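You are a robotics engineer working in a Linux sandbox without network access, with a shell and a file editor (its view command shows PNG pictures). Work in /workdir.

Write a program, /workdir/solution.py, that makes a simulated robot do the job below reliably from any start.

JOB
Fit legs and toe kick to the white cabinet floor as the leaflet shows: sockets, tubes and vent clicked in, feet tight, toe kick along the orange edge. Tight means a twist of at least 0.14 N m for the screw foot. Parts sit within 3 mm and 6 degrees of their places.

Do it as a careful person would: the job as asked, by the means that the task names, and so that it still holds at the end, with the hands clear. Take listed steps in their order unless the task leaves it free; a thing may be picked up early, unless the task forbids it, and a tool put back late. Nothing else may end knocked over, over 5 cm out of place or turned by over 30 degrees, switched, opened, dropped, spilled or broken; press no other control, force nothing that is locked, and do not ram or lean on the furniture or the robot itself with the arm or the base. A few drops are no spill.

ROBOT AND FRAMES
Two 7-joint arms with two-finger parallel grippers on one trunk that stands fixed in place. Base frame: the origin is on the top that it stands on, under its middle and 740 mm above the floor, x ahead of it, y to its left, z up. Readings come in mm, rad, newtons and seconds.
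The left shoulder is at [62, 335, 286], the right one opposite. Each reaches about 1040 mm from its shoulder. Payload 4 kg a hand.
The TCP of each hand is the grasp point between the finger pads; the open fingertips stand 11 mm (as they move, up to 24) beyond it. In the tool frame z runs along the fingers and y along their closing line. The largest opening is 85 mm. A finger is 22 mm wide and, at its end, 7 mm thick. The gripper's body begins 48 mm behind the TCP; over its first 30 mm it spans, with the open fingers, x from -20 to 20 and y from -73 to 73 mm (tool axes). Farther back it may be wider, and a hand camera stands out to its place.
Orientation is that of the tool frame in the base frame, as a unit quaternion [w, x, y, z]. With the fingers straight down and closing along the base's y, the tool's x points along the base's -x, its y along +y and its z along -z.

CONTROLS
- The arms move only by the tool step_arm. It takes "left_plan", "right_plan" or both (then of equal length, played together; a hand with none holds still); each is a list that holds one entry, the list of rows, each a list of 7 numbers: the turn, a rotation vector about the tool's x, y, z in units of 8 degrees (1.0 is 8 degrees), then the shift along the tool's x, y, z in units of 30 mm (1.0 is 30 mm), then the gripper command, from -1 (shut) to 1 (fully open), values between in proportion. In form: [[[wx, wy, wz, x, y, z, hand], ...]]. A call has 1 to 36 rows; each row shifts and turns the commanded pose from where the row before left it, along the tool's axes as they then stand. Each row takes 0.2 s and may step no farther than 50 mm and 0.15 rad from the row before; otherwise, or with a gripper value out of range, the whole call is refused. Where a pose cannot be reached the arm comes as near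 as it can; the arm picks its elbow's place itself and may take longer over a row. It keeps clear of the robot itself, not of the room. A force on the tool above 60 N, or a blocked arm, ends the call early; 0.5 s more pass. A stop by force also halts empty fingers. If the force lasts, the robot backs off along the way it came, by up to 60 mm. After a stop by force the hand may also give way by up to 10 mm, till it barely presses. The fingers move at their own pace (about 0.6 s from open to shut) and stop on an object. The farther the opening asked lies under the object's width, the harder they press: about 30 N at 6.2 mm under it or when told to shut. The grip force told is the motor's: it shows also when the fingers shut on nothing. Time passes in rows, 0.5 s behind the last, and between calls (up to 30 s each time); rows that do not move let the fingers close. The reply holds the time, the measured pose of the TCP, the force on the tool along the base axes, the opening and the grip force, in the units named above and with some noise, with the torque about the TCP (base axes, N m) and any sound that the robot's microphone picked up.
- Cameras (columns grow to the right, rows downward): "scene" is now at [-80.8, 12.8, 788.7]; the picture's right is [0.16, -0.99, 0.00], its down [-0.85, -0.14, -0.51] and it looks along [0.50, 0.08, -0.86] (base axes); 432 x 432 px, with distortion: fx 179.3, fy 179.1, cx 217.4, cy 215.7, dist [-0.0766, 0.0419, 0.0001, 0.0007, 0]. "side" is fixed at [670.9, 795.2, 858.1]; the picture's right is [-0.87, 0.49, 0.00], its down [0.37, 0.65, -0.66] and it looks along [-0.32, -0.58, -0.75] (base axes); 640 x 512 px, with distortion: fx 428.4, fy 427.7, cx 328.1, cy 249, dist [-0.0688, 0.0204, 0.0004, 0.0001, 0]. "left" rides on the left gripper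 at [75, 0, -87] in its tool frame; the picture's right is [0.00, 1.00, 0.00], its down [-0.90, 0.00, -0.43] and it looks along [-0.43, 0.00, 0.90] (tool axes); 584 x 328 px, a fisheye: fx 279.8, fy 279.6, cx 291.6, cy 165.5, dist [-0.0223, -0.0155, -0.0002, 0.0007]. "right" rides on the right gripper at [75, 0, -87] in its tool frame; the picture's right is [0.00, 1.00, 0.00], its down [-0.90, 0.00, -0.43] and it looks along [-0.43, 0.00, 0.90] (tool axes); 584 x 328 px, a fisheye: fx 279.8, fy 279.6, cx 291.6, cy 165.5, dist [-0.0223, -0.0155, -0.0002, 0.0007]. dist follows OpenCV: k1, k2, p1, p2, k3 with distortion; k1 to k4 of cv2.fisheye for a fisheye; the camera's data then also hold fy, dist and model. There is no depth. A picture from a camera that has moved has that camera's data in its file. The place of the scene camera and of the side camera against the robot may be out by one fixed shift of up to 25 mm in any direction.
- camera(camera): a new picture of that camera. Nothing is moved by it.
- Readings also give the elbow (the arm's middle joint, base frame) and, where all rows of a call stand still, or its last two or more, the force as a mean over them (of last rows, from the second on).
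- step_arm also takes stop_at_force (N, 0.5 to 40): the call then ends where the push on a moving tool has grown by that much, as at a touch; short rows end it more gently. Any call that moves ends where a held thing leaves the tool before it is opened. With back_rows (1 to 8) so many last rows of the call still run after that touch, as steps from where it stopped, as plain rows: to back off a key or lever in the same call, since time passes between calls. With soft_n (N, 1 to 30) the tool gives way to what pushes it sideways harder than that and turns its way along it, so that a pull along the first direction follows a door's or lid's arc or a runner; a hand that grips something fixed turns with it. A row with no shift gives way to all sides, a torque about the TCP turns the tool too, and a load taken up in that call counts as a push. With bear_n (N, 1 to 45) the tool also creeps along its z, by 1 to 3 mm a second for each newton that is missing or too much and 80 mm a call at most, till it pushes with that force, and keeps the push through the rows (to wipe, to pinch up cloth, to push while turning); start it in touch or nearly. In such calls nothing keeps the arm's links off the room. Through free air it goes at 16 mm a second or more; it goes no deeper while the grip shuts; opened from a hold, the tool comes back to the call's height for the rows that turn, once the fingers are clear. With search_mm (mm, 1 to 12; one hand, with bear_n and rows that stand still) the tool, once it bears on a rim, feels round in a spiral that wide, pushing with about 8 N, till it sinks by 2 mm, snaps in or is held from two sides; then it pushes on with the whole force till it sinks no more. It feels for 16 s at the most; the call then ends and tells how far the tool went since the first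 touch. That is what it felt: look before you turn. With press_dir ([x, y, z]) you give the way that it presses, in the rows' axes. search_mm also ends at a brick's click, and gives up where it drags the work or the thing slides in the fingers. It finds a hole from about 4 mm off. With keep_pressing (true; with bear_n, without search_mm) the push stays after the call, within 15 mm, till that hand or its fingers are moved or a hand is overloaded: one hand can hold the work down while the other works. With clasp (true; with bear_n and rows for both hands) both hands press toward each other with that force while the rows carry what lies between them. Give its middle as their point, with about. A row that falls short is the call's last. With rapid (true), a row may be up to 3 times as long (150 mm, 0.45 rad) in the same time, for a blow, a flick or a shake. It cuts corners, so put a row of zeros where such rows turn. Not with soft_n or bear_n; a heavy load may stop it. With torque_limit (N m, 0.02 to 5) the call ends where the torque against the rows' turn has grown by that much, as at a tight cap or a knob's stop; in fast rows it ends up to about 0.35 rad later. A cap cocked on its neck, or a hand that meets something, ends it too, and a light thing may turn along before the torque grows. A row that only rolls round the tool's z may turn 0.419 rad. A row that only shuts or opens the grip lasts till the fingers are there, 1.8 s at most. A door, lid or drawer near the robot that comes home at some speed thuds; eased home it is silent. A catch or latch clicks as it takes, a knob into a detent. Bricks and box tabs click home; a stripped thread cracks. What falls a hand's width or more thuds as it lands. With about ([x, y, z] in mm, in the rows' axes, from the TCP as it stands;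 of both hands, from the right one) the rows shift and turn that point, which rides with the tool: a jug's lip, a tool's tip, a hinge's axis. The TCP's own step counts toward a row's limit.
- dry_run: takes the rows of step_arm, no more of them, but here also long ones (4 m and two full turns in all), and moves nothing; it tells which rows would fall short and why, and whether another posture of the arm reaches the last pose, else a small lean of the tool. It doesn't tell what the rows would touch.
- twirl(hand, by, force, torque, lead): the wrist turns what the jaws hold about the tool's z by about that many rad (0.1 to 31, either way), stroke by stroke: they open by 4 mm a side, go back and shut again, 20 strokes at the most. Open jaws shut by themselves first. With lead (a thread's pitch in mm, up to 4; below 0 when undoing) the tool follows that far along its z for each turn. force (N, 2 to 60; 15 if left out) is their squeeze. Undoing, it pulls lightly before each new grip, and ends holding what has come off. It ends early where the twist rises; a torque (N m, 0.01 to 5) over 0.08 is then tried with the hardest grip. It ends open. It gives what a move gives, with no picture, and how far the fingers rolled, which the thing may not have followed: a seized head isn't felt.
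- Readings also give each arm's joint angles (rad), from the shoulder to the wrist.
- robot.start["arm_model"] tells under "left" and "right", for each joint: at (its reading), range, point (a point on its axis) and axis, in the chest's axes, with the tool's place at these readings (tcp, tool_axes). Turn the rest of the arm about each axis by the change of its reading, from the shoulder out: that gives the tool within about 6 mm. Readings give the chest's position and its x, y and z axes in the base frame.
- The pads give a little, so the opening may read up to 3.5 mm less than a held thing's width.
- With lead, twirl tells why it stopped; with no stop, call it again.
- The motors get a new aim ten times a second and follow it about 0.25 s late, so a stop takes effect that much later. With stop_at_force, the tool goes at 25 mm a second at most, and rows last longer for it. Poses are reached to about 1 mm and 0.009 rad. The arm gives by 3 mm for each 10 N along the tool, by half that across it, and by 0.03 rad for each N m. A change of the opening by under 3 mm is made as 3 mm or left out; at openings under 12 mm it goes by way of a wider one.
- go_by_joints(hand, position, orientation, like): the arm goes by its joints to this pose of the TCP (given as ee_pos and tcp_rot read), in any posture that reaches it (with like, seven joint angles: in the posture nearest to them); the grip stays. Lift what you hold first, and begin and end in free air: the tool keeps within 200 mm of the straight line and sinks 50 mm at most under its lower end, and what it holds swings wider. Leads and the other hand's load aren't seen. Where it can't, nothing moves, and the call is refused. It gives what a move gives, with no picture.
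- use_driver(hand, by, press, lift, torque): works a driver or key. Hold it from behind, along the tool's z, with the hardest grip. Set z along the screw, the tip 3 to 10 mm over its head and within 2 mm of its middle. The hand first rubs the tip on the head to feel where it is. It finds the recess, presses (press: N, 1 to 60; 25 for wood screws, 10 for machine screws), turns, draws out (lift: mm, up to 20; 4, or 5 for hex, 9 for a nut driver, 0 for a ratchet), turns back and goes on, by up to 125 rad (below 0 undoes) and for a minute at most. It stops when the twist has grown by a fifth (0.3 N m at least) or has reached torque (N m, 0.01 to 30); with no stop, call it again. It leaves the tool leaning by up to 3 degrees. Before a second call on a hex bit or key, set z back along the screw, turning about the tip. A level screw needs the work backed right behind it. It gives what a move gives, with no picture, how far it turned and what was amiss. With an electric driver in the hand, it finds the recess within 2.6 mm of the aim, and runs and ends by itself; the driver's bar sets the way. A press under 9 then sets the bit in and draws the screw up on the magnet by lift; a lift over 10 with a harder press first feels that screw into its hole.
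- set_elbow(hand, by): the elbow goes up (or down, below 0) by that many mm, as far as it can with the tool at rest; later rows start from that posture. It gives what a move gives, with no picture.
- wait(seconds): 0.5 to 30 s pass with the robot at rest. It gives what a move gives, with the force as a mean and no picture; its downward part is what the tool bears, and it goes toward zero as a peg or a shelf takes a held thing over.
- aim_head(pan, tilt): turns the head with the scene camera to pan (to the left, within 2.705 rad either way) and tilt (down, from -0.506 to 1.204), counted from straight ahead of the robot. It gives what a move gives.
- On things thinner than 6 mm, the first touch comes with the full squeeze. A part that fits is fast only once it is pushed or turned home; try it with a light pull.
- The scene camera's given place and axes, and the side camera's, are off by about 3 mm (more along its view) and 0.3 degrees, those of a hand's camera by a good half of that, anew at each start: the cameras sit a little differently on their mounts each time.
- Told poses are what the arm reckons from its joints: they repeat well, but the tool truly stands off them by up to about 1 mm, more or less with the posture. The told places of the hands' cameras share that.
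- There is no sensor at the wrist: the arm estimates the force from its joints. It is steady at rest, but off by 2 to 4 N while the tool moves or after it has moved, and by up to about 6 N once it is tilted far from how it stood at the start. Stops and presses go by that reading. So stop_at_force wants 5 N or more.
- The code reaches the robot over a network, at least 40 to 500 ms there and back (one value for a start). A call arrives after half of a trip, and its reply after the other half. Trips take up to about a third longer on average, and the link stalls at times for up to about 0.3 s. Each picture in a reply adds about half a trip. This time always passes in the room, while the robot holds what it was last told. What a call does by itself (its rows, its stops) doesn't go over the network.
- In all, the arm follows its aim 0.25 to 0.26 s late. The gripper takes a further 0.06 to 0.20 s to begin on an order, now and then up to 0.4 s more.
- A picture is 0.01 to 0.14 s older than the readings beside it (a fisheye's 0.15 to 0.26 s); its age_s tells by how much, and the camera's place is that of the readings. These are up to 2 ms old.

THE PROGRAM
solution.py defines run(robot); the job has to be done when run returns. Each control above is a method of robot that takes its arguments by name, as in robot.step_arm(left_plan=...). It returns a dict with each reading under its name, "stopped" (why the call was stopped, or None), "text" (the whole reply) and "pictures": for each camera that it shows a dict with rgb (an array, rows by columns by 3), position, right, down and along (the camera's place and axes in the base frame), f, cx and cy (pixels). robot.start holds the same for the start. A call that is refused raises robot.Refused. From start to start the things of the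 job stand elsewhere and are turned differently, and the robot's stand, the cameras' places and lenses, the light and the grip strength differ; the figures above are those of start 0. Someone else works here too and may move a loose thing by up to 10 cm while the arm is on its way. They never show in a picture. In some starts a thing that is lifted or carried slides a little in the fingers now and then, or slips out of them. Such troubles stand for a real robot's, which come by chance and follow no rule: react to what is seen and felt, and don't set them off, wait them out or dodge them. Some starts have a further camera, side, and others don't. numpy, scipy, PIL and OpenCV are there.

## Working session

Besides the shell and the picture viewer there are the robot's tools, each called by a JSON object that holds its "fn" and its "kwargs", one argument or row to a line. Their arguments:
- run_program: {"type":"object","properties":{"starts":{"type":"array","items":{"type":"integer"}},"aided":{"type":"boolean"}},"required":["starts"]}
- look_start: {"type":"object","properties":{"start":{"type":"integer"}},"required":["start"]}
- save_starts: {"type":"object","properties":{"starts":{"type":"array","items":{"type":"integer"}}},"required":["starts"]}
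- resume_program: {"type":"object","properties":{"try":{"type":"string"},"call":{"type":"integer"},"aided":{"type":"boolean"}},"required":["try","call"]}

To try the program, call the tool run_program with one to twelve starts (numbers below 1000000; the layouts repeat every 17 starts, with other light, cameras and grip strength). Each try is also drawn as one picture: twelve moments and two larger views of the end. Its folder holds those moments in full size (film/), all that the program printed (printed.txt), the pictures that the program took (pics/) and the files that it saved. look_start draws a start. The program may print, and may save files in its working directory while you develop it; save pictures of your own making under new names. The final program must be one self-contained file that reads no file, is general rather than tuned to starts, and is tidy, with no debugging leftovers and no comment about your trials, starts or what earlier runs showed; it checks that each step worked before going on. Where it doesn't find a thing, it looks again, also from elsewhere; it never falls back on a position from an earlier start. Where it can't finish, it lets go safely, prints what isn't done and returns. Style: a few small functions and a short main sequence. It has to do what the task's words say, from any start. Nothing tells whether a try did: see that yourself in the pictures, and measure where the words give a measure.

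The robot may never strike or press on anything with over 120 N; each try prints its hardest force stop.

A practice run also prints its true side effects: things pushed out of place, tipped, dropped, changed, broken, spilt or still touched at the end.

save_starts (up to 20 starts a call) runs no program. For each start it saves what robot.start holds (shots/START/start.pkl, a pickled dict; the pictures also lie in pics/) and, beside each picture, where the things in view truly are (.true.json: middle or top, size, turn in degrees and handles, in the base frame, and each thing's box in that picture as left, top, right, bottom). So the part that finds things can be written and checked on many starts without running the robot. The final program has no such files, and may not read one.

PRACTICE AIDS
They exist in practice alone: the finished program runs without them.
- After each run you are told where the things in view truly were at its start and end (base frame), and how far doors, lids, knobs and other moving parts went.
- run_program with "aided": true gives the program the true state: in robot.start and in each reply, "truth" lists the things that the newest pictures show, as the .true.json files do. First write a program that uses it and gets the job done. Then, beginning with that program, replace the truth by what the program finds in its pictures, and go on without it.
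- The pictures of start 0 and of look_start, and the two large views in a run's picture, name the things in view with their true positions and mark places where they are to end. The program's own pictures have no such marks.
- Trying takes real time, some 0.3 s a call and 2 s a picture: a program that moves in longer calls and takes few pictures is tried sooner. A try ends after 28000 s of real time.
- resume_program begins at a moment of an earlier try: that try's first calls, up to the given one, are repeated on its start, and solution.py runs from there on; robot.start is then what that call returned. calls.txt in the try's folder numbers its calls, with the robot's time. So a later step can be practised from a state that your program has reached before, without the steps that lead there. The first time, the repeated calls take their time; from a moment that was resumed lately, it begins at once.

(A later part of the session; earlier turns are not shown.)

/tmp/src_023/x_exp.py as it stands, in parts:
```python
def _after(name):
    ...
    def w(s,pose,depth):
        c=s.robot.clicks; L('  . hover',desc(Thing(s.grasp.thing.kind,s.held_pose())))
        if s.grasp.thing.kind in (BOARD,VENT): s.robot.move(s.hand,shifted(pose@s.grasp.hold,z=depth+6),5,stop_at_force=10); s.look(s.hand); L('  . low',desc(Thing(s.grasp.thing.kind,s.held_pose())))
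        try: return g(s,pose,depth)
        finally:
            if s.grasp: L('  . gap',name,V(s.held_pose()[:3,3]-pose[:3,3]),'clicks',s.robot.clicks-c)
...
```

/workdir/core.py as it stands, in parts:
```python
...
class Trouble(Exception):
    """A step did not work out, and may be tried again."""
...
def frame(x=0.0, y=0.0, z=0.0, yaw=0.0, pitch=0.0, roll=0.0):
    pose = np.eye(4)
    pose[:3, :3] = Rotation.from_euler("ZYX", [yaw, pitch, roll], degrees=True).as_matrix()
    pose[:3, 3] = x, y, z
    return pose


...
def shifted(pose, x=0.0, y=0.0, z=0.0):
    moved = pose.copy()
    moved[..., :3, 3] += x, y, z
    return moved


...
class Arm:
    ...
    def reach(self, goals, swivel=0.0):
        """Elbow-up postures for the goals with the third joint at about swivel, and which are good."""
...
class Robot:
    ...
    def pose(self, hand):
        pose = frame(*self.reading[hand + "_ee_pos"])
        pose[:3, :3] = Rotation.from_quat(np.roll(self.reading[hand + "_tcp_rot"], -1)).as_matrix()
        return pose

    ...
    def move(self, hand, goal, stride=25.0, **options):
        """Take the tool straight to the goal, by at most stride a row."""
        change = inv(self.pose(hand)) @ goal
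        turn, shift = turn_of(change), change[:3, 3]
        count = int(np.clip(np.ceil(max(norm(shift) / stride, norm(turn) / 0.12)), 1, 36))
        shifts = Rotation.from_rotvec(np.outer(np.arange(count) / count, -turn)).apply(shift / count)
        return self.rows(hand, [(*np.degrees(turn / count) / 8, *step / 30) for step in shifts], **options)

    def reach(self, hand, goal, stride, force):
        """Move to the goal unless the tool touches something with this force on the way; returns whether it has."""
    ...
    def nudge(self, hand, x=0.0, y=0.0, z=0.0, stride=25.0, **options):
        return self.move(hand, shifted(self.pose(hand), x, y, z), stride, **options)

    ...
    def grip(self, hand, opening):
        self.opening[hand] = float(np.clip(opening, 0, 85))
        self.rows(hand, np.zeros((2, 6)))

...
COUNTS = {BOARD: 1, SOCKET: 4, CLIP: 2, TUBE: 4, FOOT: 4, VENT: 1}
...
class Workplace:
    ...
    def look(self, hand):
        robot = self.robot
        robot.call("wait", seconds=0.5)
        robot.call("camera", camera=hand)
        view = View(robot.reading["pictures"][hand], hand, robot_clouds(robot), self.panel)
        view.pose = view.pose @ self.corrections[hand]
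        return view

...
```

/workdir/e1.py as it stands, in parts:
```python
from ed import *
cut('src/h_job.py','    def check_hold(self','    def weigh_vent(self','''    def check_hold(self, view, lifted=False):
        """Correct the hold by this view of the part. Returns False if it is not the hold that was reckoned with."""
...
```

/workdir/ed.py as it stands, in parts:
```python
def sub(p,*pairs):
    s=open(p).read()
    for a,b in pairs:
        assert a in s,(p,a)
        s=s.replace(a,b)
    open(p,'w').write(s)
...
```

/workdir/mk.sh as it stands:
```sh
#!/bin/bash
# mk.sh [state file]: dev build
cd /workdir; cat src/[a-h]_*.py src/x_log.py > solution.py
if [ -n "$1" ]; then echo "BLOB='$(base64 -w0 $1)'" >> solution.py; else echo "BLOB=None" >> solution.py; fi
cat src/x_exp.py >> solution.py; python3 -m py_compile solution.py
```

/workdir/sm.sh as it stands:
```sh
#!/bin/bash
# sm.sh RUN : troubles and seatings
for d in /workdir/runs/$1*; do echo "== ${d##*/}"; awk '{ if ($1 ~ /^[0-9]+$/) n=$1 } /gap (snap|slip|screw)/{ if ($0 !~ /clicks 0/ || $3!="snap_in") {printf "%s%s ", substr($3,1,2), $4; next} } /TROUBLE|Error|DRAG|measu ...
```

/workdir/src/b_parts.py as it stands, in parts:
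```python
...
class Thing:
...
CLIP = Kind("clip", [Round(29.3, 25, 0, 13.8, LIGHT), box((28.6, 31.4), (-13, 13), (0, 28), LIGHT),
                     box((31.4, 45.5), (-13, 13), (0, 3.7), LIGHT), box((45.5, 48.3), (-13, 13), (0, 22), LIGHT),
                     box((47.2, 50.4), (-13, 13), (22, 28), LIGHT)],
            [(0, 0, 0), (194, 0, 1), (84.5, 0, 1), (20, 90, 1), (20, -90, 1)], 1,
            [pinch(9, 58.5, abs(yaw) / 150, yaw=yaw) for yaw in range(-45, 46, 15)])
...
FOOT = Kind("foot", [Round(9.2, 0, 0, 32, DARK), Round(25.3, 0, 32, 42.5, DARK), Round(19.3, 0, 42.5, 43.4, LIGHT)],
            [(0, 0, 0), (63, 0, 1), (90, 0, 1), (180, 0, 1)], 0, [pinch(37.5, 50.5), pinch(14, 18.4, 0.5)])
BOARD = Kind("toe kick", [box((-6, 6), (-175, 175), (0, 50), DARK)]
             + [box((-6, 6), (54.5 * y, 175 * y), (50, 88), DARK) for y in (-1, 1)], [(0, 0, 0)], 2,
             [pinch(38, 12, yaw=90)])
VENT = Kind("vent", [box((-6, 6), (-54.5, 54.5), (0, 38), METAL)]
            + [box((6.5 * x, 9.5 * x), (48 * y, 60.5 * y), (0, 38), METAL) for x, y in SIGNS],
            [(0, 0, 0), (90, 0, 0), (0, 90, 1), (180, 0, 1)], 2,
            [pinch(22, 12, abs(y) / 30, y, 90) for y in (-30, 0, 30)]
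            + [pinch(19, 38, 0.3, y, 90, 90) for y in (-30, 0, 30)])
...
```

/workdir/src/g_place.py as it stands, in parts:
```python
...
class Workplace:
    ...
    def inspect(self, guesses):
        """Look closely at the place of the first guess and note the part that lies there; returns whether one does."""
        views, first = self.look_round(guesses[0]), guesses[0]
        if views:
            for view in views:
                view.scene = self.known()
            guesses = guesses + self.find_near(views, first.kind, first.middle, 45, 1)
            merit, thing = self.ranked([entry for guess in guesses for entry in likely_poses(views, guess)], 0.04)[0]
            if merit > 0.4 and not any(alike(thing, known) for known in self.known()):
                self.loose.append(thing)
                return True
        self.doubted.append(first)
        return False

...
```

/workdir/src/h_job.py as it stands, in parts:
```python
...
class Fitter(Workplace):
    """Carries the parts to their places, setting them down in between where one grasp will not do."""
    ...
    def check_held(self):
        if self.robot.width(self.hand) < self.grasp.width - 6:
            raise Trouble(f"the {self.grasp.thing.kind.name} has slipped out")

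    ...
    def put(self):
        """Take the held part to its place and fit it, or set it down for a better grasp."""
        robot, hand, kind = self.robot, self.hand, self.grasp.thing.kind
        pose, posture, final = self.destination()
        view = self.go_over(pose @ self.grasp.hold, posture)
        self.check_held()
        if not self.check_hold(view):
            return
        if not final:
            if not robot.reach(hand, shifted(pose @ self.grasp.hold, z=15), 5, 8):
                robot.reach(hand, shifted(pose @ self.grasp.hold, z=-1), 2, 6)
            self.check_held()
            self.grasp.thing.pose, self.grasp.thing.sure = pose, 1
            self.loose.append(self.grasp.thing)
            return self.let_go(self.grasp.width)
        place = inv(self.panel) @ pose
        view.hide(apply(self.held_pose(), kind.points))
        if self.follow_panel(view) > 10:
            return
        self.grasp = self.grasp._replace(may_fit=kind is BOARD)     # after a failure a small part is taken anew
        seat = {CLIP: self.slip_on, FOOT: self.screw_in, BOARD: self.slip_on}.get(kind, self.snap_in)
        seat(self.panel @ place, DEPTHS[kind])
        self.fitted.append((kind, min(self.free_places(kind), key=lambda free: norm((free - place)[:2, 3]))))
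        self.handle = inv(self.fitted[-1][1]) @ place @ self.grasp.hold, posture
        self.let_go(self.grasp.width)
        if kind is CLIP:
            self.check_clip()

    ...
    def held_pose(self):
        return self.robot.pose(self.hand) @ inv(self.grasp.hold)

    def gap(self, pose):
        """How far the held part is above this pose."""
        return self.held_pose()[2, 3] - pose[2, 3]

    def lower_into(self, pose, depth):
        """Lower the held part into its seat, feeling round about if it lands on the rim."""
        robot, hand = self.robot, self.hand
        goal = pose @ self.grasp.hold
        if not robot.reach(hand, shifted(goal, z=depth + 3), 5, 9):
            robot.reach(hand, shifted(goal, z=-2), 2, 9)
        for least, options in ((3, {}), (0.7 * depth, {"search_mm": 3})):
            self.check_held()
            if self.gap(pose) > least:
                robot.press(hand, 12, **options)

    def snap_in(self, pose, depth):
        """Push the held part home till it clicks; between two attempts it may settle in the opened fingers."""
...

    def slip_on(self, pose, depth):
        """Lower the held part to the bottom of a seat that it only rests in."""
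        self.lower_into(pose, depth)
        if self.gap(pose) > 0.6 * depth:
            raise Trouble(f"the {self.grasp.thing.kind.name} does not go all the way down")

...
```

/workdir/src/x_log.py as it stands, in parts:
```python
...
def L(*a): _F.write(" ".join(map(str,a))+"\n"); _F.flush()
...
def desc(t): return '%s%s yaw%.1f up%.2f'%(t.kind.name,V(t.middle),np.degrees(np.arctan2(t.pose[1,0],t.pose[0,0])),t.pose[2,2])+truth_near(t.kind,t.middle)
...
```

View /workdir/v/a.png

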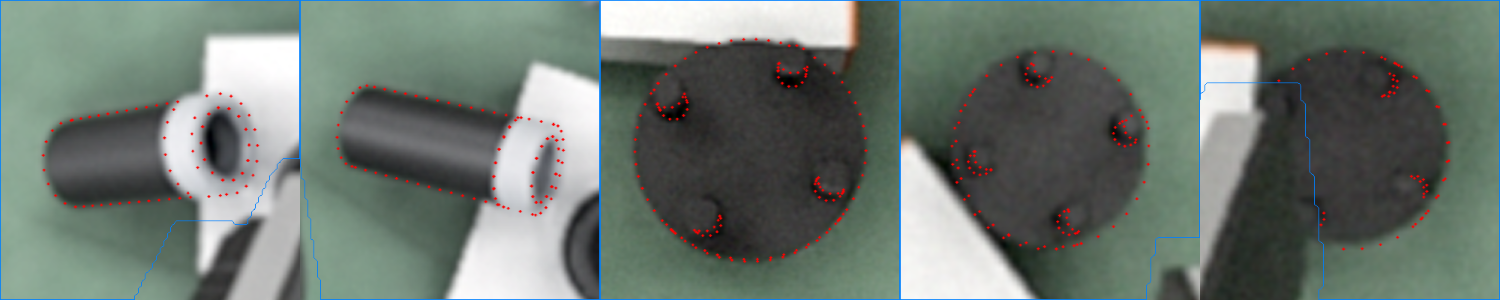

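```bash
cd /workdir; sed -i 's/if merit > 0.4 and not any(alike/if merit > 0.27 and not any(alike/' src/g_place.py; for d in runs/02[23]*; do awk -v d=${d##*_} '/choose.* vent/{c=$0} /hover vent/{p=1; print d, substr(c,1,150)} p&&!/ cam | state /{print "   ",substr($0,1,130)} /gap snap_in/{p=0}' $d/log.txt | grep -v "hover vent\|stop=10"; done | cut -c1-150 | head -150
```

```text
start17   . choose 2.0 right vent(162.0,-96.0,60.5) yaw-135.0 up0.00 fit=True w12 toolz(-0.61,0.61,-0.50) hold(-0,-7,35) 
      . low vent(251.0,143.1,134.7) yaw6.3 up1.00
    528 1484 step r (251.0,136.3,148.9) F(1,-1,0) w12.0 stop=9 
    529 1489 step r (251.8,136.0,108.6) F(0,-2,6) w12.0 stop=9 
    530 1491 step r (252.3,136.7,108.3) F(-1,-5,21) w12.0 bear=22 
    531 1494 step r (251.9,136.9,107.0) F(-2,-7,31) w12.0 bear=32 heard:snap
      . gap snap_in (0.8,1.2,-0.7) clicks 1
start21   . choose 2.2 right vent(190.0,-110.0,60.5) yaw-135.0 up0.00 fit=True w12 toolz(-0.61,0.61,-0.50) hold(0,-10,39) 
      . low vent(173.6,171.4,134.8) yaw-1.0 up1.00
    577 1661 step r (173.8,161.2,152.1) F(-1,-1,-3) w12.0 stop=9 
    578 1666 step r (173.7,160.9,112.0) F(-0,1,3) w12.0 stop=9 stopp:row 22 (right): F
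    579 1669 step r (173.5,161.7,110.2) F(-1,-5,21) w12.0 bear=22 heard:snap
      . gap snap_in (-0.1,0.6,-0.9) clicks 1
start22   . choose 0.3 left vent(318.0,292.0,19.0) yaw-45.0 up1.00 fit=True w12 toolz(-0.18,-0.18,-0.97) hold(0,4,36) 
      . low vent(234.5,6.1,134.9) yaw-175.9 up1.00
    562 1556 step l (234.8,2.1,150.4) F(-0,-0,1) w11.9 stop=9 
    563 1557 step l (235.3,1.4,146.0) F(1,-1,-0) w11.9 stop=9 stopp:row 5 (left): F
    564 1559 step l (235.4,1.5,139.6) F(-0,2,8) w11.9 bear=12 
    565 1566 step l (232.8,7.1,108.0) F(1,0,1) w11.9 bear=12 sear=3 stopp:row 8 (left): it sank and bears again, or is held from two s
    566 1568 step l (233.1,6.4,107.5) F(0,2,21) w11.9 bear=22 
    567 1571 step l (233.1,6.0,106.6) F(-0,4,33) w11.9 bear=32 heard:snap
      . gap snap_in (-2.1,9.3,-1.2) clicks 1
start25   . choose 2.3 right vent(380.0,256.0,60.5) yaw-135.0 up0.00 fit=True w12 toolz(-0.61,0.61,-0.50) hold(0,-10,39) 
      . low vent(220.5,-74.0,134.0) yaw179.6 up1.00
    539 1549 step r (221.8,-63.3,151.7) F(-1,-3,2) w12.0 stop=9 
    540 1554 step r (221.8,-62.4,111.0) F(-2,-1,6) w12.0 stop=9 
    541 1556 step r (222.0,-62.0,110.9) F(-2,-3,22) w12.0 bear=22 
    542 1558 step r (222.2,-61.8,110.8) F(-3,-2,32) w12.0 bear=32 
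    543 1560 step r (222.2,-61.7,110.9) F(-0,-2,3) w18.0  
    544 1561 step r (222.2,-61.7,110.9) F(-0,-1,3) w12.0  
    545 1563 step r (222.2,-61.4,110.7) F(-1,-3,24) w12.0 bear=22 
    546 1566 step r (222.2,-60.9,108.4) F(-2,-3,34) w12.0 bear=36 
      !! TROUBLE the vent did not click
      . gap snap_in (0.4,2.2,-2.1) clicks 0
start25   . choose 0.1 right vent(319.5,-75.0,37.0) yaw90.0 up1.00 fit=True w12 toolz(-0.00,0.00,-1.00) hold(0,0,37) 
      . low vent(221.3,-74.4,135.1) yaw179.8 up1.00
    574 1615 step r (221.3,-74.7,148.9) F(-1,-1,-0) w12.0 stop=9 
    575 1616 step r (222.2,-75.0,145.7) F(0,-0,0) w12.0 stop=9 stopp:row 5 (right): F
    576 1618 step r (221.7,-75.3,112.0) F(-1,0,-0) w12.0 bear=12 
    577 1621 step r (222.1,-74.4,107.8) F(-1,-5,20) w12.0 bear=22 
    578 1623 step r (222.2,-73.5,106.3) F(-1,-6,29) w12.0 bear=32 
    579 1624 step r (222.3,-73.4,106.4) F(0,-0,0) w18.0  
    580 1626 step r (222.3,-73.4,106.4) F(0,-0,1) w12.0  
    581 1628 step r (222.6,-72.7,106.1) F(-2,-4,22) w12.0 bear=22 
    582 1630 step r (222.5,-71.4,98.3) F(-3,-2,31) w12.0 bear=36 
      !! TROUBLE the vent did not click
      . gap snap_in (1.4,3.9,-9.6) clicks 0
start25   . choose 0.1 right vent(320.1,-75.8,37.0) yaw180.0 up1.00 fit=True w12 toolz(0.00,0.00,-1.00) hold(0,0,37) 
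      . low vent(221.0,-74.5,135.1) yaw-0.6 up1.00
    608 1680 step r (220.8,-74.4,149.2) F(1,-1,-1) w12.0 stop=9 
    609 1682 step r (220.8,-74.0,145.0) F(-1,-0,-0) w12.0 stop=9 stopp:row 6 (right): F
    610 1684 step r (221.3,-72.7,137.9) F(-1,1,7) w12.0 bear=12 
    611 1687 step r (221.4,-72.7,131.2) F(-2,-1,1) w12.0 bear=12 sear=3 stopp:row 8 (right): it sank and bears again, or is held from 
    612 1689 step r (221.6,-72.2,130.7) F(-2,-4,20) w12.0 bear=22 
    613 1691 step r (221.8,-71.8,121.3) F(-0,-4,25) w12.0 bear=32 
    614 1693 step r (221.8,-71.7,121.4) F(1,-0,-0) w18.0  
    615 1694 step r (221.9,-71.7,121.4) F(1,-1,-0) w12.0  
    616 1696 step r (222.4,-70.8,121.2) F(-1,-3,22) w12.0 bear=22 
    617 1699 step r (222.3,-69.5,112.5) F(-4,-4,31) w12.0 bear=36 
      !! TROUBLE the vent did not click
      . gap snap_in (1.7,4.9,3.8) clicks 0
start25   . choose 0.1 right vent(320.1,-75.6,37.0) yaw0.0 up1.00 fit=True w12 toolz(-0.00,0.00,-1.00) hold(0,0,37) 
      . low vent(221.4,-73.7,134.0) yaw-0.6 up1.00
    643 1738 step r (220.3,-73.9,149.7) F(-1,-1,-1) w12.0 stop=9 
    644 1740 step r (221.1,-73.9,145.9) F(1,-1,0) w12.0 stop=9 stopp:row 6 (right): F
    645 1742 step r (221.7,-72.4,138.5) F(-1,1,7) w12.0 bear=12 
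    646 1748 step r (220.7,-72.7,123.3) F(1,-1,1) w12.0 bear=12 sear=3 stopp:row 8 (right): it sank and bears again, or is held from t
    647 1750 step r (221.2,-71.7,122.9) F(-2,-4,23) w12.0 bear=22 
    648 1752 step r (221.5,-70.8,120.0) F(-4,-5,31) w12.0 bear=32 
    649 1754 step r (221.5,-70.9,120.1) F(0,0,-0) w18.0  
    650 1755 step r (221.5,-70.8,120.1) F(0,0,0) w12.0  
    651 1757 step r (222.0,-70.3,120.1) F(-1,-1,22) w12.0 bear=22 
    652 1759 step r (222.5,-68.5,111.8) F(-4,-2,31) w12.0 bear=36 
      !! TROUBLE the vent did not click
      . gap snap_in (2.0,5.0,3.3) clicks 0
start29   . choose 0.2 right vent(438.2,189.4,19.0) yaw155.1 up1.00 fit=True w12 toolz(-0.00,-0.00,-1.00) hold(0,0,37) 
      . low vent(136.1,26.8,134.9) yaw173.5 up1.00
    448 1376 step r (137.3,27.6,149.6) F(0,-1,1) w12.0 stop=9 
    449 1382 step r (136.9,27.9,110.3) F(-1,2,2) w12.0 stop=9 stopp:row 22 (right): F
    450 1384 step r (137.2,28.0,108.8) F(-2,-1,20) w12.0 bear=22 heard:snap
      . gap snap_in (0.4,0.7,0.1) clicks 1
start32   . choose 0.1 left vent(433.7,47.7,19.0) yaw0.8 up1.00 fit=True w12 toolz(0.00,-0.00,-1.00) hold(0,0,37) 
      . low vent(154.0,-37.4,134.0) yaw-3.0 up1.00
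    474 1475 step l (153.0,-36.4,150.1) F(0,-1,-0) w11.9 stop=9 
    475 1481 step l (152.9,-37.2,110.0) F(1,1,-0) w11.9 stop=9 stopp:row 22 (left): F
    476 1483 step l (152.9,-37.8,108.5) F(-0,4,20) w11.9 bear=22 heard:snap
      . gap snap_in (0.0,-0.7,-0.0) clicks 1
start33   . choose 0.5 left vent(460.5,-11.3,19.0) yaw169.0 up1.00 fit=True w12 toolz(0.00,0.00,-1.00) hold(0,0,37) 
      . low vent(193.4,-199.8,135.1) yaw176.0 up1.00
    565 1693 step l (192.9,-199.2,149.2) F(0,1,-1) w12.0 stop=9 
    566 1698 step l (192.6,-200.6,109.6) F(0,2,5) w12.0 stop=9 
    567 1700 step l (192.7,-201.6,108.3) F(-0,6,21) w12.0 bear=22 heard:snap
      . gap snap_in (-0.4,-1.5,-0.1) clicks 1
start48   . choose 2.2 right vent(252.0,-158.0,60.5) yaw-135.0 up0.00 fit=True w12 toolz(-0.61,0.61,-0.50) hold(0,-10,39) 
      . low vent(224.0,125.2,135.2) yaw-1.8 up1.00
    462 1501 step r (223.6,115.4,152.4) F(-0,1,0) w12.1 stop=9 
    463 1503 step r (224.2,116.3,150.3) F(-1,-1,-1) w12.1 stop=9 stopp:row 6 (right): F
    464 1506 step r (224.0,116.5,141.9) F(-1,-1,6) w12.1 bear=12 
    465 1509 step r (224.0,116.2,136.8) F(-1,0,1) w12.1 bear=12 sear=3 stopp:row 8 (right): it sank and bears again, or is held from t
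    466 1511 step r (225.0,120.0,131.4) F(-2,-0,20) w12.1 bear=22 
    467 1514 step r (224.8,120.6,126.1) F(-2,-4,30) w12.1 bear=32 
    468 1516 step r (224.9,120.7,125.6) F(-2,0,-0) w18.0  
    469 1517 step r (224.9,120.7,125.7) F(-2,0,0) w12.1  
    470 1518 step r (224.9,120.7,125.7) F(-2,0,0) w12.1 bear=22 right:row 1 (row 1: the arm can't take that pose from this posture; sh
    471 1520 step r (224.9,120.7,125.7) F(-2,0,0) w12.1 bear=36 right:row 1 (row 1: the arm can't take that pose from this posture; sh
      !! TROUBLE the vent did not click
      . gap snap_in (1.5,7.0,14.7) clicks 0
start48   . choose 0.2 right vent(252.0,-158.0,19.0) yaw90.0 up1.00 fit=True w12 toolz(-0.26,0.00,-0.97) hold(0,-4,36) 
      . low vent(223.4,128.3,135.1) yaw179.3 up1.00
    502 1585 step r (223.4,131.9,149.7) F(-2,0,-1) w12.1 stop=9 
    503 1591 step r (224.4,132.1,110.3) F(-1,1,1) w12.1 stop=9 stopp:row 22 (right): F
    504 1594 step r (224.7,133.5,109.6) F(-2,-3,22) w12.1 bear=22 
    505 1596 step r (225.0,134.3,106.2) F(-2,-3,30) w12.1 bear=32 heard:snap
      . gap snap_in (1.2,2.8,-2.7) clicks 1
```

```bash
cd /workdir; cat > /tmp/e.py <<'EOF'
from ed import *
sub('src/h_job.py',("seat = {CLIP: self.slip_on, FOOT: self.screw_in, BOARD: self.slip_on}.get(kind, self.snap_in)",
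"seat = {CLIP: self.slip_on, FOOT: self.screw_in, BOARD: self.slip_on, VENT: self.thread_in}.get(kind, self.snap_in)"),
("        if not robot.reach(hand, shifted(goal, z=depth + 3), 5, 9):\n","        if self.gap(pose) < depth or not robot.reach(hand, shifted(goal, z=depth + 3), 5, 9):\n"),
('''    def slip_on(self''','''    def thread_in(self, pose, depth):
        """Dip one corner of the held vent into the notch and slide it to the notch's side, then level it and push it home."""
        def tipped(y, z, roll):
            return pose @ frame(0, y - 54.5, depth + z, roll=roll) @ frame(y=54.5) @ self.grasp.hold

        if self.robot.reach(self.hand, tipped(3.5, 4, 5), 5, 9) or self.robot.reach(self.hand, tipped(3.5, -6, 5), 2, 9):
            raise Trouble("the vent does not find its notch")
        self.robot.move(self.hand, tipped(-2, -6, 5), 2)
        self.robot.move(self.hand, tipped(-1, -6, 0), 2)
        self.snap_in(pose @ frame(y=-1), depth)

    def slip_on(self'''))
sub('src/x_log.py',("            if s.grasp.thing.kind in (BOARD,VENT): s.robot.move(s.hand,shifted(pose@s.grasp.hold,z=depth+6),5,stop_at_force=10); s.look(s.hand); L('  . low',desc(Thing(s.grasp.thing.kind,s.held_pose())))\n".replace('            if','        if'),""))
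EOF
python3 /tmp/e.py; cp src/x_exp.py src/x_plain.py; cat > src/x_drop.py <<'EOF'

_R=np.random.default_rng(int(time.time())); _D={'n':0}
def _drop(s,what,tilt=0):
    r,h=s.robot,s.hand; _D['n']+=1; L('  . gap INJECT',what,s.grasp.thing.kind.name)
    if tilt: r.move(h,shifted(r.pose(h),z=25)@frame(yaw=_R.uniform(-20,20),pitch=_R.uniform(-tilt,tilt),roll=_R.uniform(-tilt,tilt)*.6))
    r.grip(h,s.grasp.width+14)
    if what=='seat': r.nudge(h,z=70)
    r.grip(h,0); s.check_held()
_ch=Fitter.check_hold
def _ch2(s,view,lifted=False):
    if s.grasp.thing.kind is not BOARD and _D['n']<8 and _R.uniform()<(0.13 if lifted else 0.06): _drop(s,'lift' if lifted else 'hover',35 if lifted else 0)
    return _ch(s,view,lifted)
Fitter.check_hold=_ch2
_li=Fitter.lower_into
def _li2(s,pose,depth):
    if _D['n']<9 and _R.uniform()<(0.08 if COUNTS[s.grasp.thing.kind]>2 else 0.25):
        if s.gap(pose)>depth: s.robot.reach(s.hand,shifted(pose@s.grasp.hold,z=depth+_R.uniform(3,22)),5,9)
        _drop(s,'seat')
    return _li(s,pose,depth)
Fitter.lower_into=_li2
_th=Fitter.thread_in
def _th2(s,pose,depth):
    e=_R.uniform(-2,2); L('  . gap INJECT y error %.1f'%e); return _th(s,pose@frame(y=e),depth)
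Fitter.thread_in=_th2
EOF
cat src/x_plain.py src/x_drop.py > src/x_exp.py; ./mk.sh; sed -i 's/\/TROUBLE|Error|DRAG|/\/TROUBLE|INJECT|INSPECT|BARE|Error|DRAG|/' sm.sh; grep -n "low" src/x_plain.py
```

```text
6:        if s.grasp.thing.kind in (BOARD,VENT): s.robot.move(s.hand,shifted(pose@s.grasp.hold,z=depth+6),5,stop_at_force=10); s.look(s.hand); L('  . low',desc(Thing(s.grasp.thing.kind,s.held_pose())))
Traceback (most recent call last):
  File "/tmp/e.py", line 17, in <module>
    sub('src/x_log.py',("            if s.grasp.thing.kind in (BOARD,VENT): s.robot.move(s.hand,shifted(pose@s.grasp.hold,z=depth+6),5,stop_at_force=10); s.look(s.hand); L('  . low',desc(Thing(s.grasp.thing.kind,s.held_pose())))\n".replace('            if','        if'),""))
    ~~~^^^^^^^^^^^^^^^^^^^^^^^^^^^^^^^^^^^^^^^^^^^^^^^^^^^^^^^^^^^^^^^^^^^^^^^^^^^^^^^^^^^^^^^^^^^^^^^^^^^^^^^^^^^^^^^^^^^^^^^^^^^^^^^^^^^^^^^^^^^^^^^^^^^^^^^^^^^^^^^^^^^^^^^^^^^^^^^^^^^^^^^^^^^^^^^^^^^^^^^^^^^^^^^^^^^^^^^^^^^^^^^^^^^^^^^^^^^^^^^^^^^^^^^^^^^^^^^^^^^^^^^^^^^^
  File "/workdir/ed.py", line 4, in sub
    assert a in s,(p,a)
           ^^^^^^
AssertionError: ('src/x_log.py', "        if s.grasp.thing.kind in (BOARD,VENT): s.robot.move(s.hand,shifted(pose@s.grasp.hold,z=depth+6),5,stop_at_force=10); s.look(s.hand); L('  . low',desc(Thing(s.grasp.thing.kind,s.held_pose())))\n")
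```

```bash
cd /workdir; sed -i '/\. low/d' src/x_plain.py; cat src/x_plain.py src/x_drop.py > src/x_exp.py; ./mk.sh; grep -c thread_in solution.py; python3 -m pyflakes core.py 2>/dev/null | head
```

```text
4
```

{"fn": "run_program", "kwargs": {
  "starts": [18,19,20,24,26,57],
  "aided": true
}}

```text
start 18: the program ran to its end; ended at 1253 s after 513 calls; force stops 0; side effects: none; picture: runs/024_start18/film.png
truly, at the start (base frame, mm): cabinet floor middle [274.0, 170.0, 9.0], turned -90.0 degrees; toe kick clip middle [345.0, 504.0, 14.0], turned 86.0 degrees; toe kick clip middle [481.0, 585.0, 14.0], turned 40.0 degrees; toe kick board middle [465.0, -120.0, 50.0], turned -90.0 degrees; leg socket middle [50.0, 485.0, 19.0], turned 24.0 degrees; leg tube middle [222.0, -342.0, 15.0], turned 129.0 degrees; screw foot middle [102.0, 6.0, 22.0], turned -31.0 degrees; leg socket middle [162.0, 483.0, 19.0], turned 128.0 degrees; leg tube middle [62.0, -96.0, 15.0], turned -82.0 degrees; screw foot middle [520.0, -83.0, 22.0], turned 15.0 degrees; leg socket middle [104.0, 221.0, 19.0], turned -161.0 degrees; leg tube middle [159.0, -85.0, 15.0], turned -62.0 degrees; screw foot middle [263.0, -77.0, 22.0], turned 162.0 degrees; leg socket middle [257.0, 464.0, 19.0], turned 101.0 degrees; leg tube middle [100.0, -205.0, 15.0], turned -26.0 degrees; screw foot middle [330.0, -252.0, 22.0], turned -170.0 degrees
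truly, at the end (base frame, mm): cabinet floor middle [272.0, 168.0, 9.0], turned -91.0 degrees; toe kick clip middle [362.0, 509.0, 14.0], turned 76.0 degrees; toe kick clip middle [481.0, 585.0, 14.0], turned 40.0 degrees; toe kick board middle [465.0, -120.0, 50.0], turned -90.0 degrees; leg socket middle [331.0, 43.0, 26.0], turned -1.0 degrees; leg tube middle [222.0, -342.0, 15.0], turned 129.0 degrees; screw foot middle [102.0, 6.0, 22.0], turned -31.0 degrees; leg socket middle [334.0, 293.0, 26.0], turned 89.0 degrees; leg tube middle [62.0, -96.0, 15.0], turned -82.0 degrees; screw foot middle [520.0, -83.0, 22.0], turned 15.0 degrees; leg socket middle [215.0, 294.0, 26.0], turned 179.0 degrees; leg tube middle [159.0, -85.0, 15.0], turned -62.0 degrees; screw foot middle [263.0, -77.0, 22.0], turned 162.0 degrees; leg socket middle [271.0, 92.0, 42.0], turned 0.0 degrees; leg tube middle [100.0, -205.0, 15.0], turned -26.0 degrees; screw foot middle [330.0, -252.0, 22.0], turned -170.0 degrees

start 19: the program ran to its end; ended at 2778 s after 1050 calls; force stops 0; side effects: none; picture: runs/024_start19/film.png
truly, at the start (base frame, mm): cabinet floor middle [338.0, -10.0, 9.0], turned -87.0 degrees; toe kick clip middle [425.0, 284.0, 14.0], turned -85.0 degrees; toe kick clip middle [565.0, 394.0, 14.0], turned 1.0 degrees; toe kick board middle [515.0, -270.0, 50.0], turned -90.0 degrees; leg socket middle [86.0, 140.0, 19.0], turned 51.0 degrees; leg tube middle [317.0, -506.0, 15.0], turned -125.0 degrees; screw foot middle [139.0, 15.0, 22.0], turned -159.0 degrees; leg socket middle [194.0, 324.0, 19.0], turned 10.0 degrees; leg tube middle [577.0, -142.0, 15.0], turned -9.0 degrees; screw foot middle [22.0, -234.0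, 22.0], turned 43.0 degrees; leg socket middle [317.0, 276.0, 19.0], turned 163.0 degrees; leg tube middle [217.0, -424.0, 15.0], turned -124.0 degrees; screw foot middle [76.0, -110.0, 22.0], turned 169.0 degrees; leg socket middle [321.0, 359.0, 19.0], turned 94.0 degrees; leg tube middle [161.0, -259.0, 15.0], turned 144.0 degrees; screw foot middle [361.0, -384.0, 22.0], turned 64.0 degrees
truly, at the end (base frame, mm): cabinet floor middle [336.0, -10.0, 9.0], turned -88.0 degrees; toe kick clip middle [263.0, 113.0, 32.0], turned -87.0 degrees; toe kick clip middle [272.0, -136.0, 32.0], turned -88.0 degrees; toe kick board middle [515.0, -270.0, 50.0], turned -90.0 degrees; leg socket middle [400.0, -133.0, 26.0], turned 92.0 degrees; leg tube middle [391.0, 118.0, 62.0], turned -88.0 degrees; screw foot middle [470.0, 35.0, 31.0], turned -3.0 degrees; leg socket middle [274.0, 113.0, 26.0], turned 2.0 degrees; leg tube middle [274.0, 113.0, 62.0], turned -104.0 degrees; screw foot middle [391.0, 119.0, 93.0], turned 155.0 degrees; leg socket middle [282.0, -137.0, 26.0], turned -88.0 degrees; leg tube middle [282.0, -137.0, 62.0], turned -13.0 degrees; screw foot middle [282.0, -137.0, 93.0], turned -170.0 degrees; leg socket middle [392.0, 118.0, 26.0], turned 92.0 degrees; leg tube middle [400.0, -132.0, 62.0], turned 63.0 degrees; screw foot middle [400.0, -132.0, 93.0], turned 71.0 degrees

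start 20: the program ran to its end; ended at 392 s after 164 calls; force stops 0; side effects: cabsocket on the floor; picture: runs/024_start20/film.png
truly, at the start (base frame, mm): cabinet floor middle [341.0, -185.0, 9.0], turned -90.0 degrees; toe kick clip middle [441.0, 105.0, 14.0], turned -90.0 degrees; toe kick clip middle [364.0, 198.0, 14.0], turned -91.0 degrees; toe kick board middle [515.0, -470.0, 50.0], turned -90.0 degrees; leg socket middle [111.0, 69.0, 19.0], turned -74.0 degrees; leg tube middle [91.0, -475.0, 15.0], turned 46.0 degrees; screw foot middle [606.0, -441.0, 22.0], turned 140.0 degrees; leg socket middle [233.0, 62.0, 19.0], turned 144.0 degrees; leg tube middle [255.0, -577.0, 15.0], turned -52.0 degrees; screw foot middle [431.0, -616.0, 22.0], turned -148.0 degrees; leg socket middle [316.0, 50.0, 19.0], turned 91.0 degrees; leg tube middle [160.0, -691.0, 15.0], turned 175.0 degrees; screw foot middle [329.0, -680.0, 22.0], turned 173.0 degrees; leg socket middle [425.0, 288.0, 19.0], turned -47.0 degrees; leg tube middle [317.0, -516.0, 38.0], turned 146.0 degrees; screw foot middle [288.0, -414.0, 22.0], turned 73.0 degrees
truly, at the end (base frame, mm): cabinet floor middle [341.0, -185.0, 9.0], turned -90.0 degrees; toe kick clip middle [441.0, 106.0, 14.0], turned -90.0 degrees; toe kick clip middle [364.0, 198.0, 14.0], turned -91.0 degrees; toe kick board middle [515.0, -470.0, 50.0], turned -90.0 degrees; leg socket middle [111.0, 69.0, 19.0], turned -74.0 degrees; leg tube middle [91.0, -475.0, 15.0], turned 46.0 degrees; screw foot middle [606.0, -441.0, 22.0], turned 140.0 degrees; leg socket middle [442.0, 21.0, 19.0], turned 94.0 degrees; leg tube middle [255.0, -577.0, 15.0], turned -52.0 degrees; screw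 foot middle [431.0, -616.0, 22.0], turned -148.0 degrees; leg socket middle [282.0, -60.0, 36.0], turned 90.0 degrees; leg tube middle [160.0, -691.0, 15.0], turned 175.0 degrees; screw foot middle [329.0, -680.0, 22.0], turned 173.0 degrees; leg socket middle [3004.0, -214.0, -715.0], turned -101.0 degrees; leg tube middle [317.0, -516.0, 38.0], turned 146.0 degrees; screw foot middle [288.0, -414.0, 22.0], turned 73.0 degrees

start 24: the program ran to its end; ended at 699 s after 320 calls; force stops 0; side effects: none; picture: runs/024_start24/film.png
truly, at the start (base frame, mm): cabinet floor middle [340.0, 110.0, 9.0], turned -89.0 degrees; toe kick clip middle [404.0, 354.0, 14.0], turned 69.0 degrees; toe kick clip middle [445.0, 478.0, 14.0], turned -59.0 degrees; toe kick board middle [515.0, -170.0, 50.0], turned -90.0 degrees; leg socket middle [145.0, 215.0, 19.0], turned -178.0 degrees; leg tube middle [234.0, -349.0, 15.0], turned 107.0 degrees; screw foot middle [139.0, -119.0, 22.0], turned -176.0 degrees; leg socket middle [266.0, 396.0, 19.0], turned -132.0 degrees; leg tube middle [299.0, -162.0, 15.0], turned 102.0 degrees; screw foot middle [133.0, -23.0, 22.0], turned 23.0 degrees; leg socket middle [524.0, 586.0, 19.0], turned -81.0 degrees; leg tube middle [131.0, 60.0, 15.0], turned -156.0 degrees; screw foot middle [223.0, -215.0, 22.0], turned 133.0 degrees; leg socket middle [97.0, 422.0, 19.0], turned 99.0 degrees; leg tube middle [327.0, -336.0, 15.0], turned 66.0 degrees; screw foot middle [421.0, -313.0, 22.0], turned 82.0 degrees
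truly, at the end (base frame, mm): cabinet floor middle [339.0, 109.0, 9.0], turned -89.0 degrees; toe kick clip middle [269.0, 232.0, 32.0], turned -89.0 degrees; toe kick clip middle [272.0, -18.0, 32.0], turned -90.0 degrees; toe kick board middle [515.0, -170.0, 50.0], turned -90.0 degrees; leg socket middle [280.0, 233.0, 26.0], turned -179.0 degrees; leg tube middle [400.0, -16.0, 62.0], turned -134.0 degrees; screw foot middle [139.0, -119.0, 22.0], turned -176.0 degrees; leg socket middle [283.0, -17.0, 26.0], turned -179.0 degrees; leg tube middle [280.0, 233.0, 62.0], turned 46.0 degrees; screw foot middle [133.0, -23.0, 22.0], turned 23.0 degrees; leg socket middle [398.0, 234.0, 26.0], turned -89.0 degrees; leg tube middle [348.0, 123.0, 34.0], turned 20.0 degrees; screw foot middle [223.0, -215.0, 22.0], turned 133.0 degrees; leg socket middle [400.0, -16.0, 26.0], turned 91.0 degrees; leg tube middle [398.0, 234.0, 62.0], turned 91.0 degrees; screw foot middle [421.0, -313.0, 22.0], turned 82.0 degrees

start 26: the program ran to its end; ended at 2898 s after 936 calls; force stops 0; side effects: none; picture: runs/024_start26/film.png
truly, at the start (base frame, mm): cabinet floor middle [333.0, 155.0, 9.0], turned -87.0 degrees; toe kick clip middle [423.0, 410.0, 14.0], turned -82.0 degrees; toe kick clip middle [507.0, 539.0, 14.0], turned 170.0 degrees; toe kick board middle [515.0, -170.0, 50.0], turned -90.0 degrees; leg socket middle [143.0, 324.0, 19.0], turned -179.0 degrees; leg tube middle [302.0, -236.0, 15.0], turned -50.0 degrees; screw foot middle [160.0, -24.0, 22.0], turned -68.0 degrees; leg socket middle [323.0, 461.0, 19.0], turned 60.0 degrees; leg tube middle [185.0, -260.0, 15.0], turned 36.0 degrees; screw foot middle [419.0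, -326.0, 22.0], turned 85.0 degrees; leg socket middle [126.0, 431.0, 19.0], turned -3.0 degrees; leg tube middle [219.0, -390.0, 15.0], turned -73.0 degrees; screw foot middle [298.0, -137.0, 22.0], turned 115.0 degrees; leg socket middle [236.0, 435.0, 19.0], turned 25.0 degrees; leg tube middle [74.0, -95.0, 15.0], turned 68.0 degrees; screw foot middle [592.0, -172.0, 22.0], turned 16.0 degrees
truly, at the end (base frame, mm): cabinet floor middle [331.0, 156.0, 9.0], turned -89.0 degrees; toe kick clip middle [266.0, 31.0, 32.0], turned -89.0 degrees; toe kick clip middle [259.0, 281.0, 32.0], turned -89.0 degrees; toe kick board middle [234.0, 155.0, 66.0], turned -89.0 degrees; leg socket middle [270.0, 280.0, 26.0], turned -179.0 degrees; leg tube middle [275.0, 30.0, 62.0], turned -59.0 degrees; screw foot middle [275.0, 30.0, 93.0], turned -64.0 degrees; leg socket middle [388.0, 283.0, 26.0], turned 1.0 degrees; leg tube middle [393.0, 33.0, 62.0], turned -133.0 degrees; screw foot middle [270.0, 280.0, 93.0], turned 71.0 degrees; leg socket middle [275.0, 30.0, 26.0], turned -89.0 degrees; leg tube middle [388.0, 283.0, 62.0], turned -89.0 degrees; screw foot middle [387.0, 283.0, 93.0], turned 128.0 degrees; leg socket middle [393.0, 33.0, 26.0], turned 1.0 degrees; leg tube middle [270.0, 280.0, 62.0], turned -104.0 degrees; screw foot middle [393.0, 33.0, 93.0], turned 18.0 degrees

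start 57: the program ran to its end; ended at 1428 s after 538 calls; force stops 0; side effects: none; picture: runs/024_start57/film.png
truly, at the start (base frame, mm): cabinet floor middle [324.0, 20.0, 9.0], turned -90.0 degrees; toe kick clip middle [457.0, 307.0, 14.0], turned -90.0 degrees; toe kick clip middle [441.0, 491.0, 14.0], turned 177.0 degrees; toe kick board middle [476.0, -267.0, 44.0], turned -89.0 degrees; leg socket middle [246.0, 355.0, 19.0], turned -169.0 degrees; leg tube middle [135.0, -80.0, 15.0], turned -179.0 degrees; screw foot middle [304.0, -323.0, 22.0], turned 50.0 degrees; leg socket middle [174.0, 442.0, 19.0], turned -110.0 degrees; leg tube middle [427.0, -492.0, 15.0], turned 160.0 degrees; screw foot middle [569.0, -224.0, 22.0], turned -63.0 degrees; leg socket middle [277.0, 270.0, 19.0], turned 94.0 degrees; leg tube middle [127.0, -228.0, 15.0], turned -168.0 degrees; screw foot middle [672.0, -209.0, 22.0], turned -70.0 degrees; leg socket middle [323.0, 364.0, 19.0], turned -86.0 degrees; leg tube middle [58.0, -408.0, 15.0], turned 6.0 degrees; screw foot middle [376.0, -406.0, 22.0], turned -15.0 degrees
truly, at the end (base frame, mm): cabinet floor middle [323.0, 16.0, 9.0], turned -87.0 degrees; toe kick clip middle [248.0, 137.0, 32.0], turned -87.0 degrees; toe kick clip middle [261.0, -113.0, 32.0], turned -87.0 degrees; toe kick board middle [476.0, -267.0, 44.0], turned -89.0 degrees; leg socket middle [391.0, -105.0, 26.0], turned -177.0 degrees; leg tube middle [273.0, -112.0, 62.0], turned -57.0 degrees; screw foot middle [304.0, -323.0, 22.0], turned 50.0 degrees; leg socket middle [273.0, -112.0, 26.0], turned -87.0 degrees; leg tube middle [375.0, 145.0, 62.0], turned -117.0 degrees; screw foot middle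 [569.0, -224.0, 22.0], turned -63.0 degrees; leg socket middle [258.0, 138.0, 26.0], turned 93.0 degrees; leg tube middle [362.0, 255.0, 16.0], turned -155.0 degrees; screw foot middle [672.0, -209.0, 22.0], turned -70.0 degrees; leg socket middle [375.0, 145.0, 26.0], turned -87.0 degrees; leg tube middle [58.0, -408.0, 15.0], turned 6.0 degrees; screw foot middle [376.0, -406.0, 22.0], turned -15.0 degrees
```

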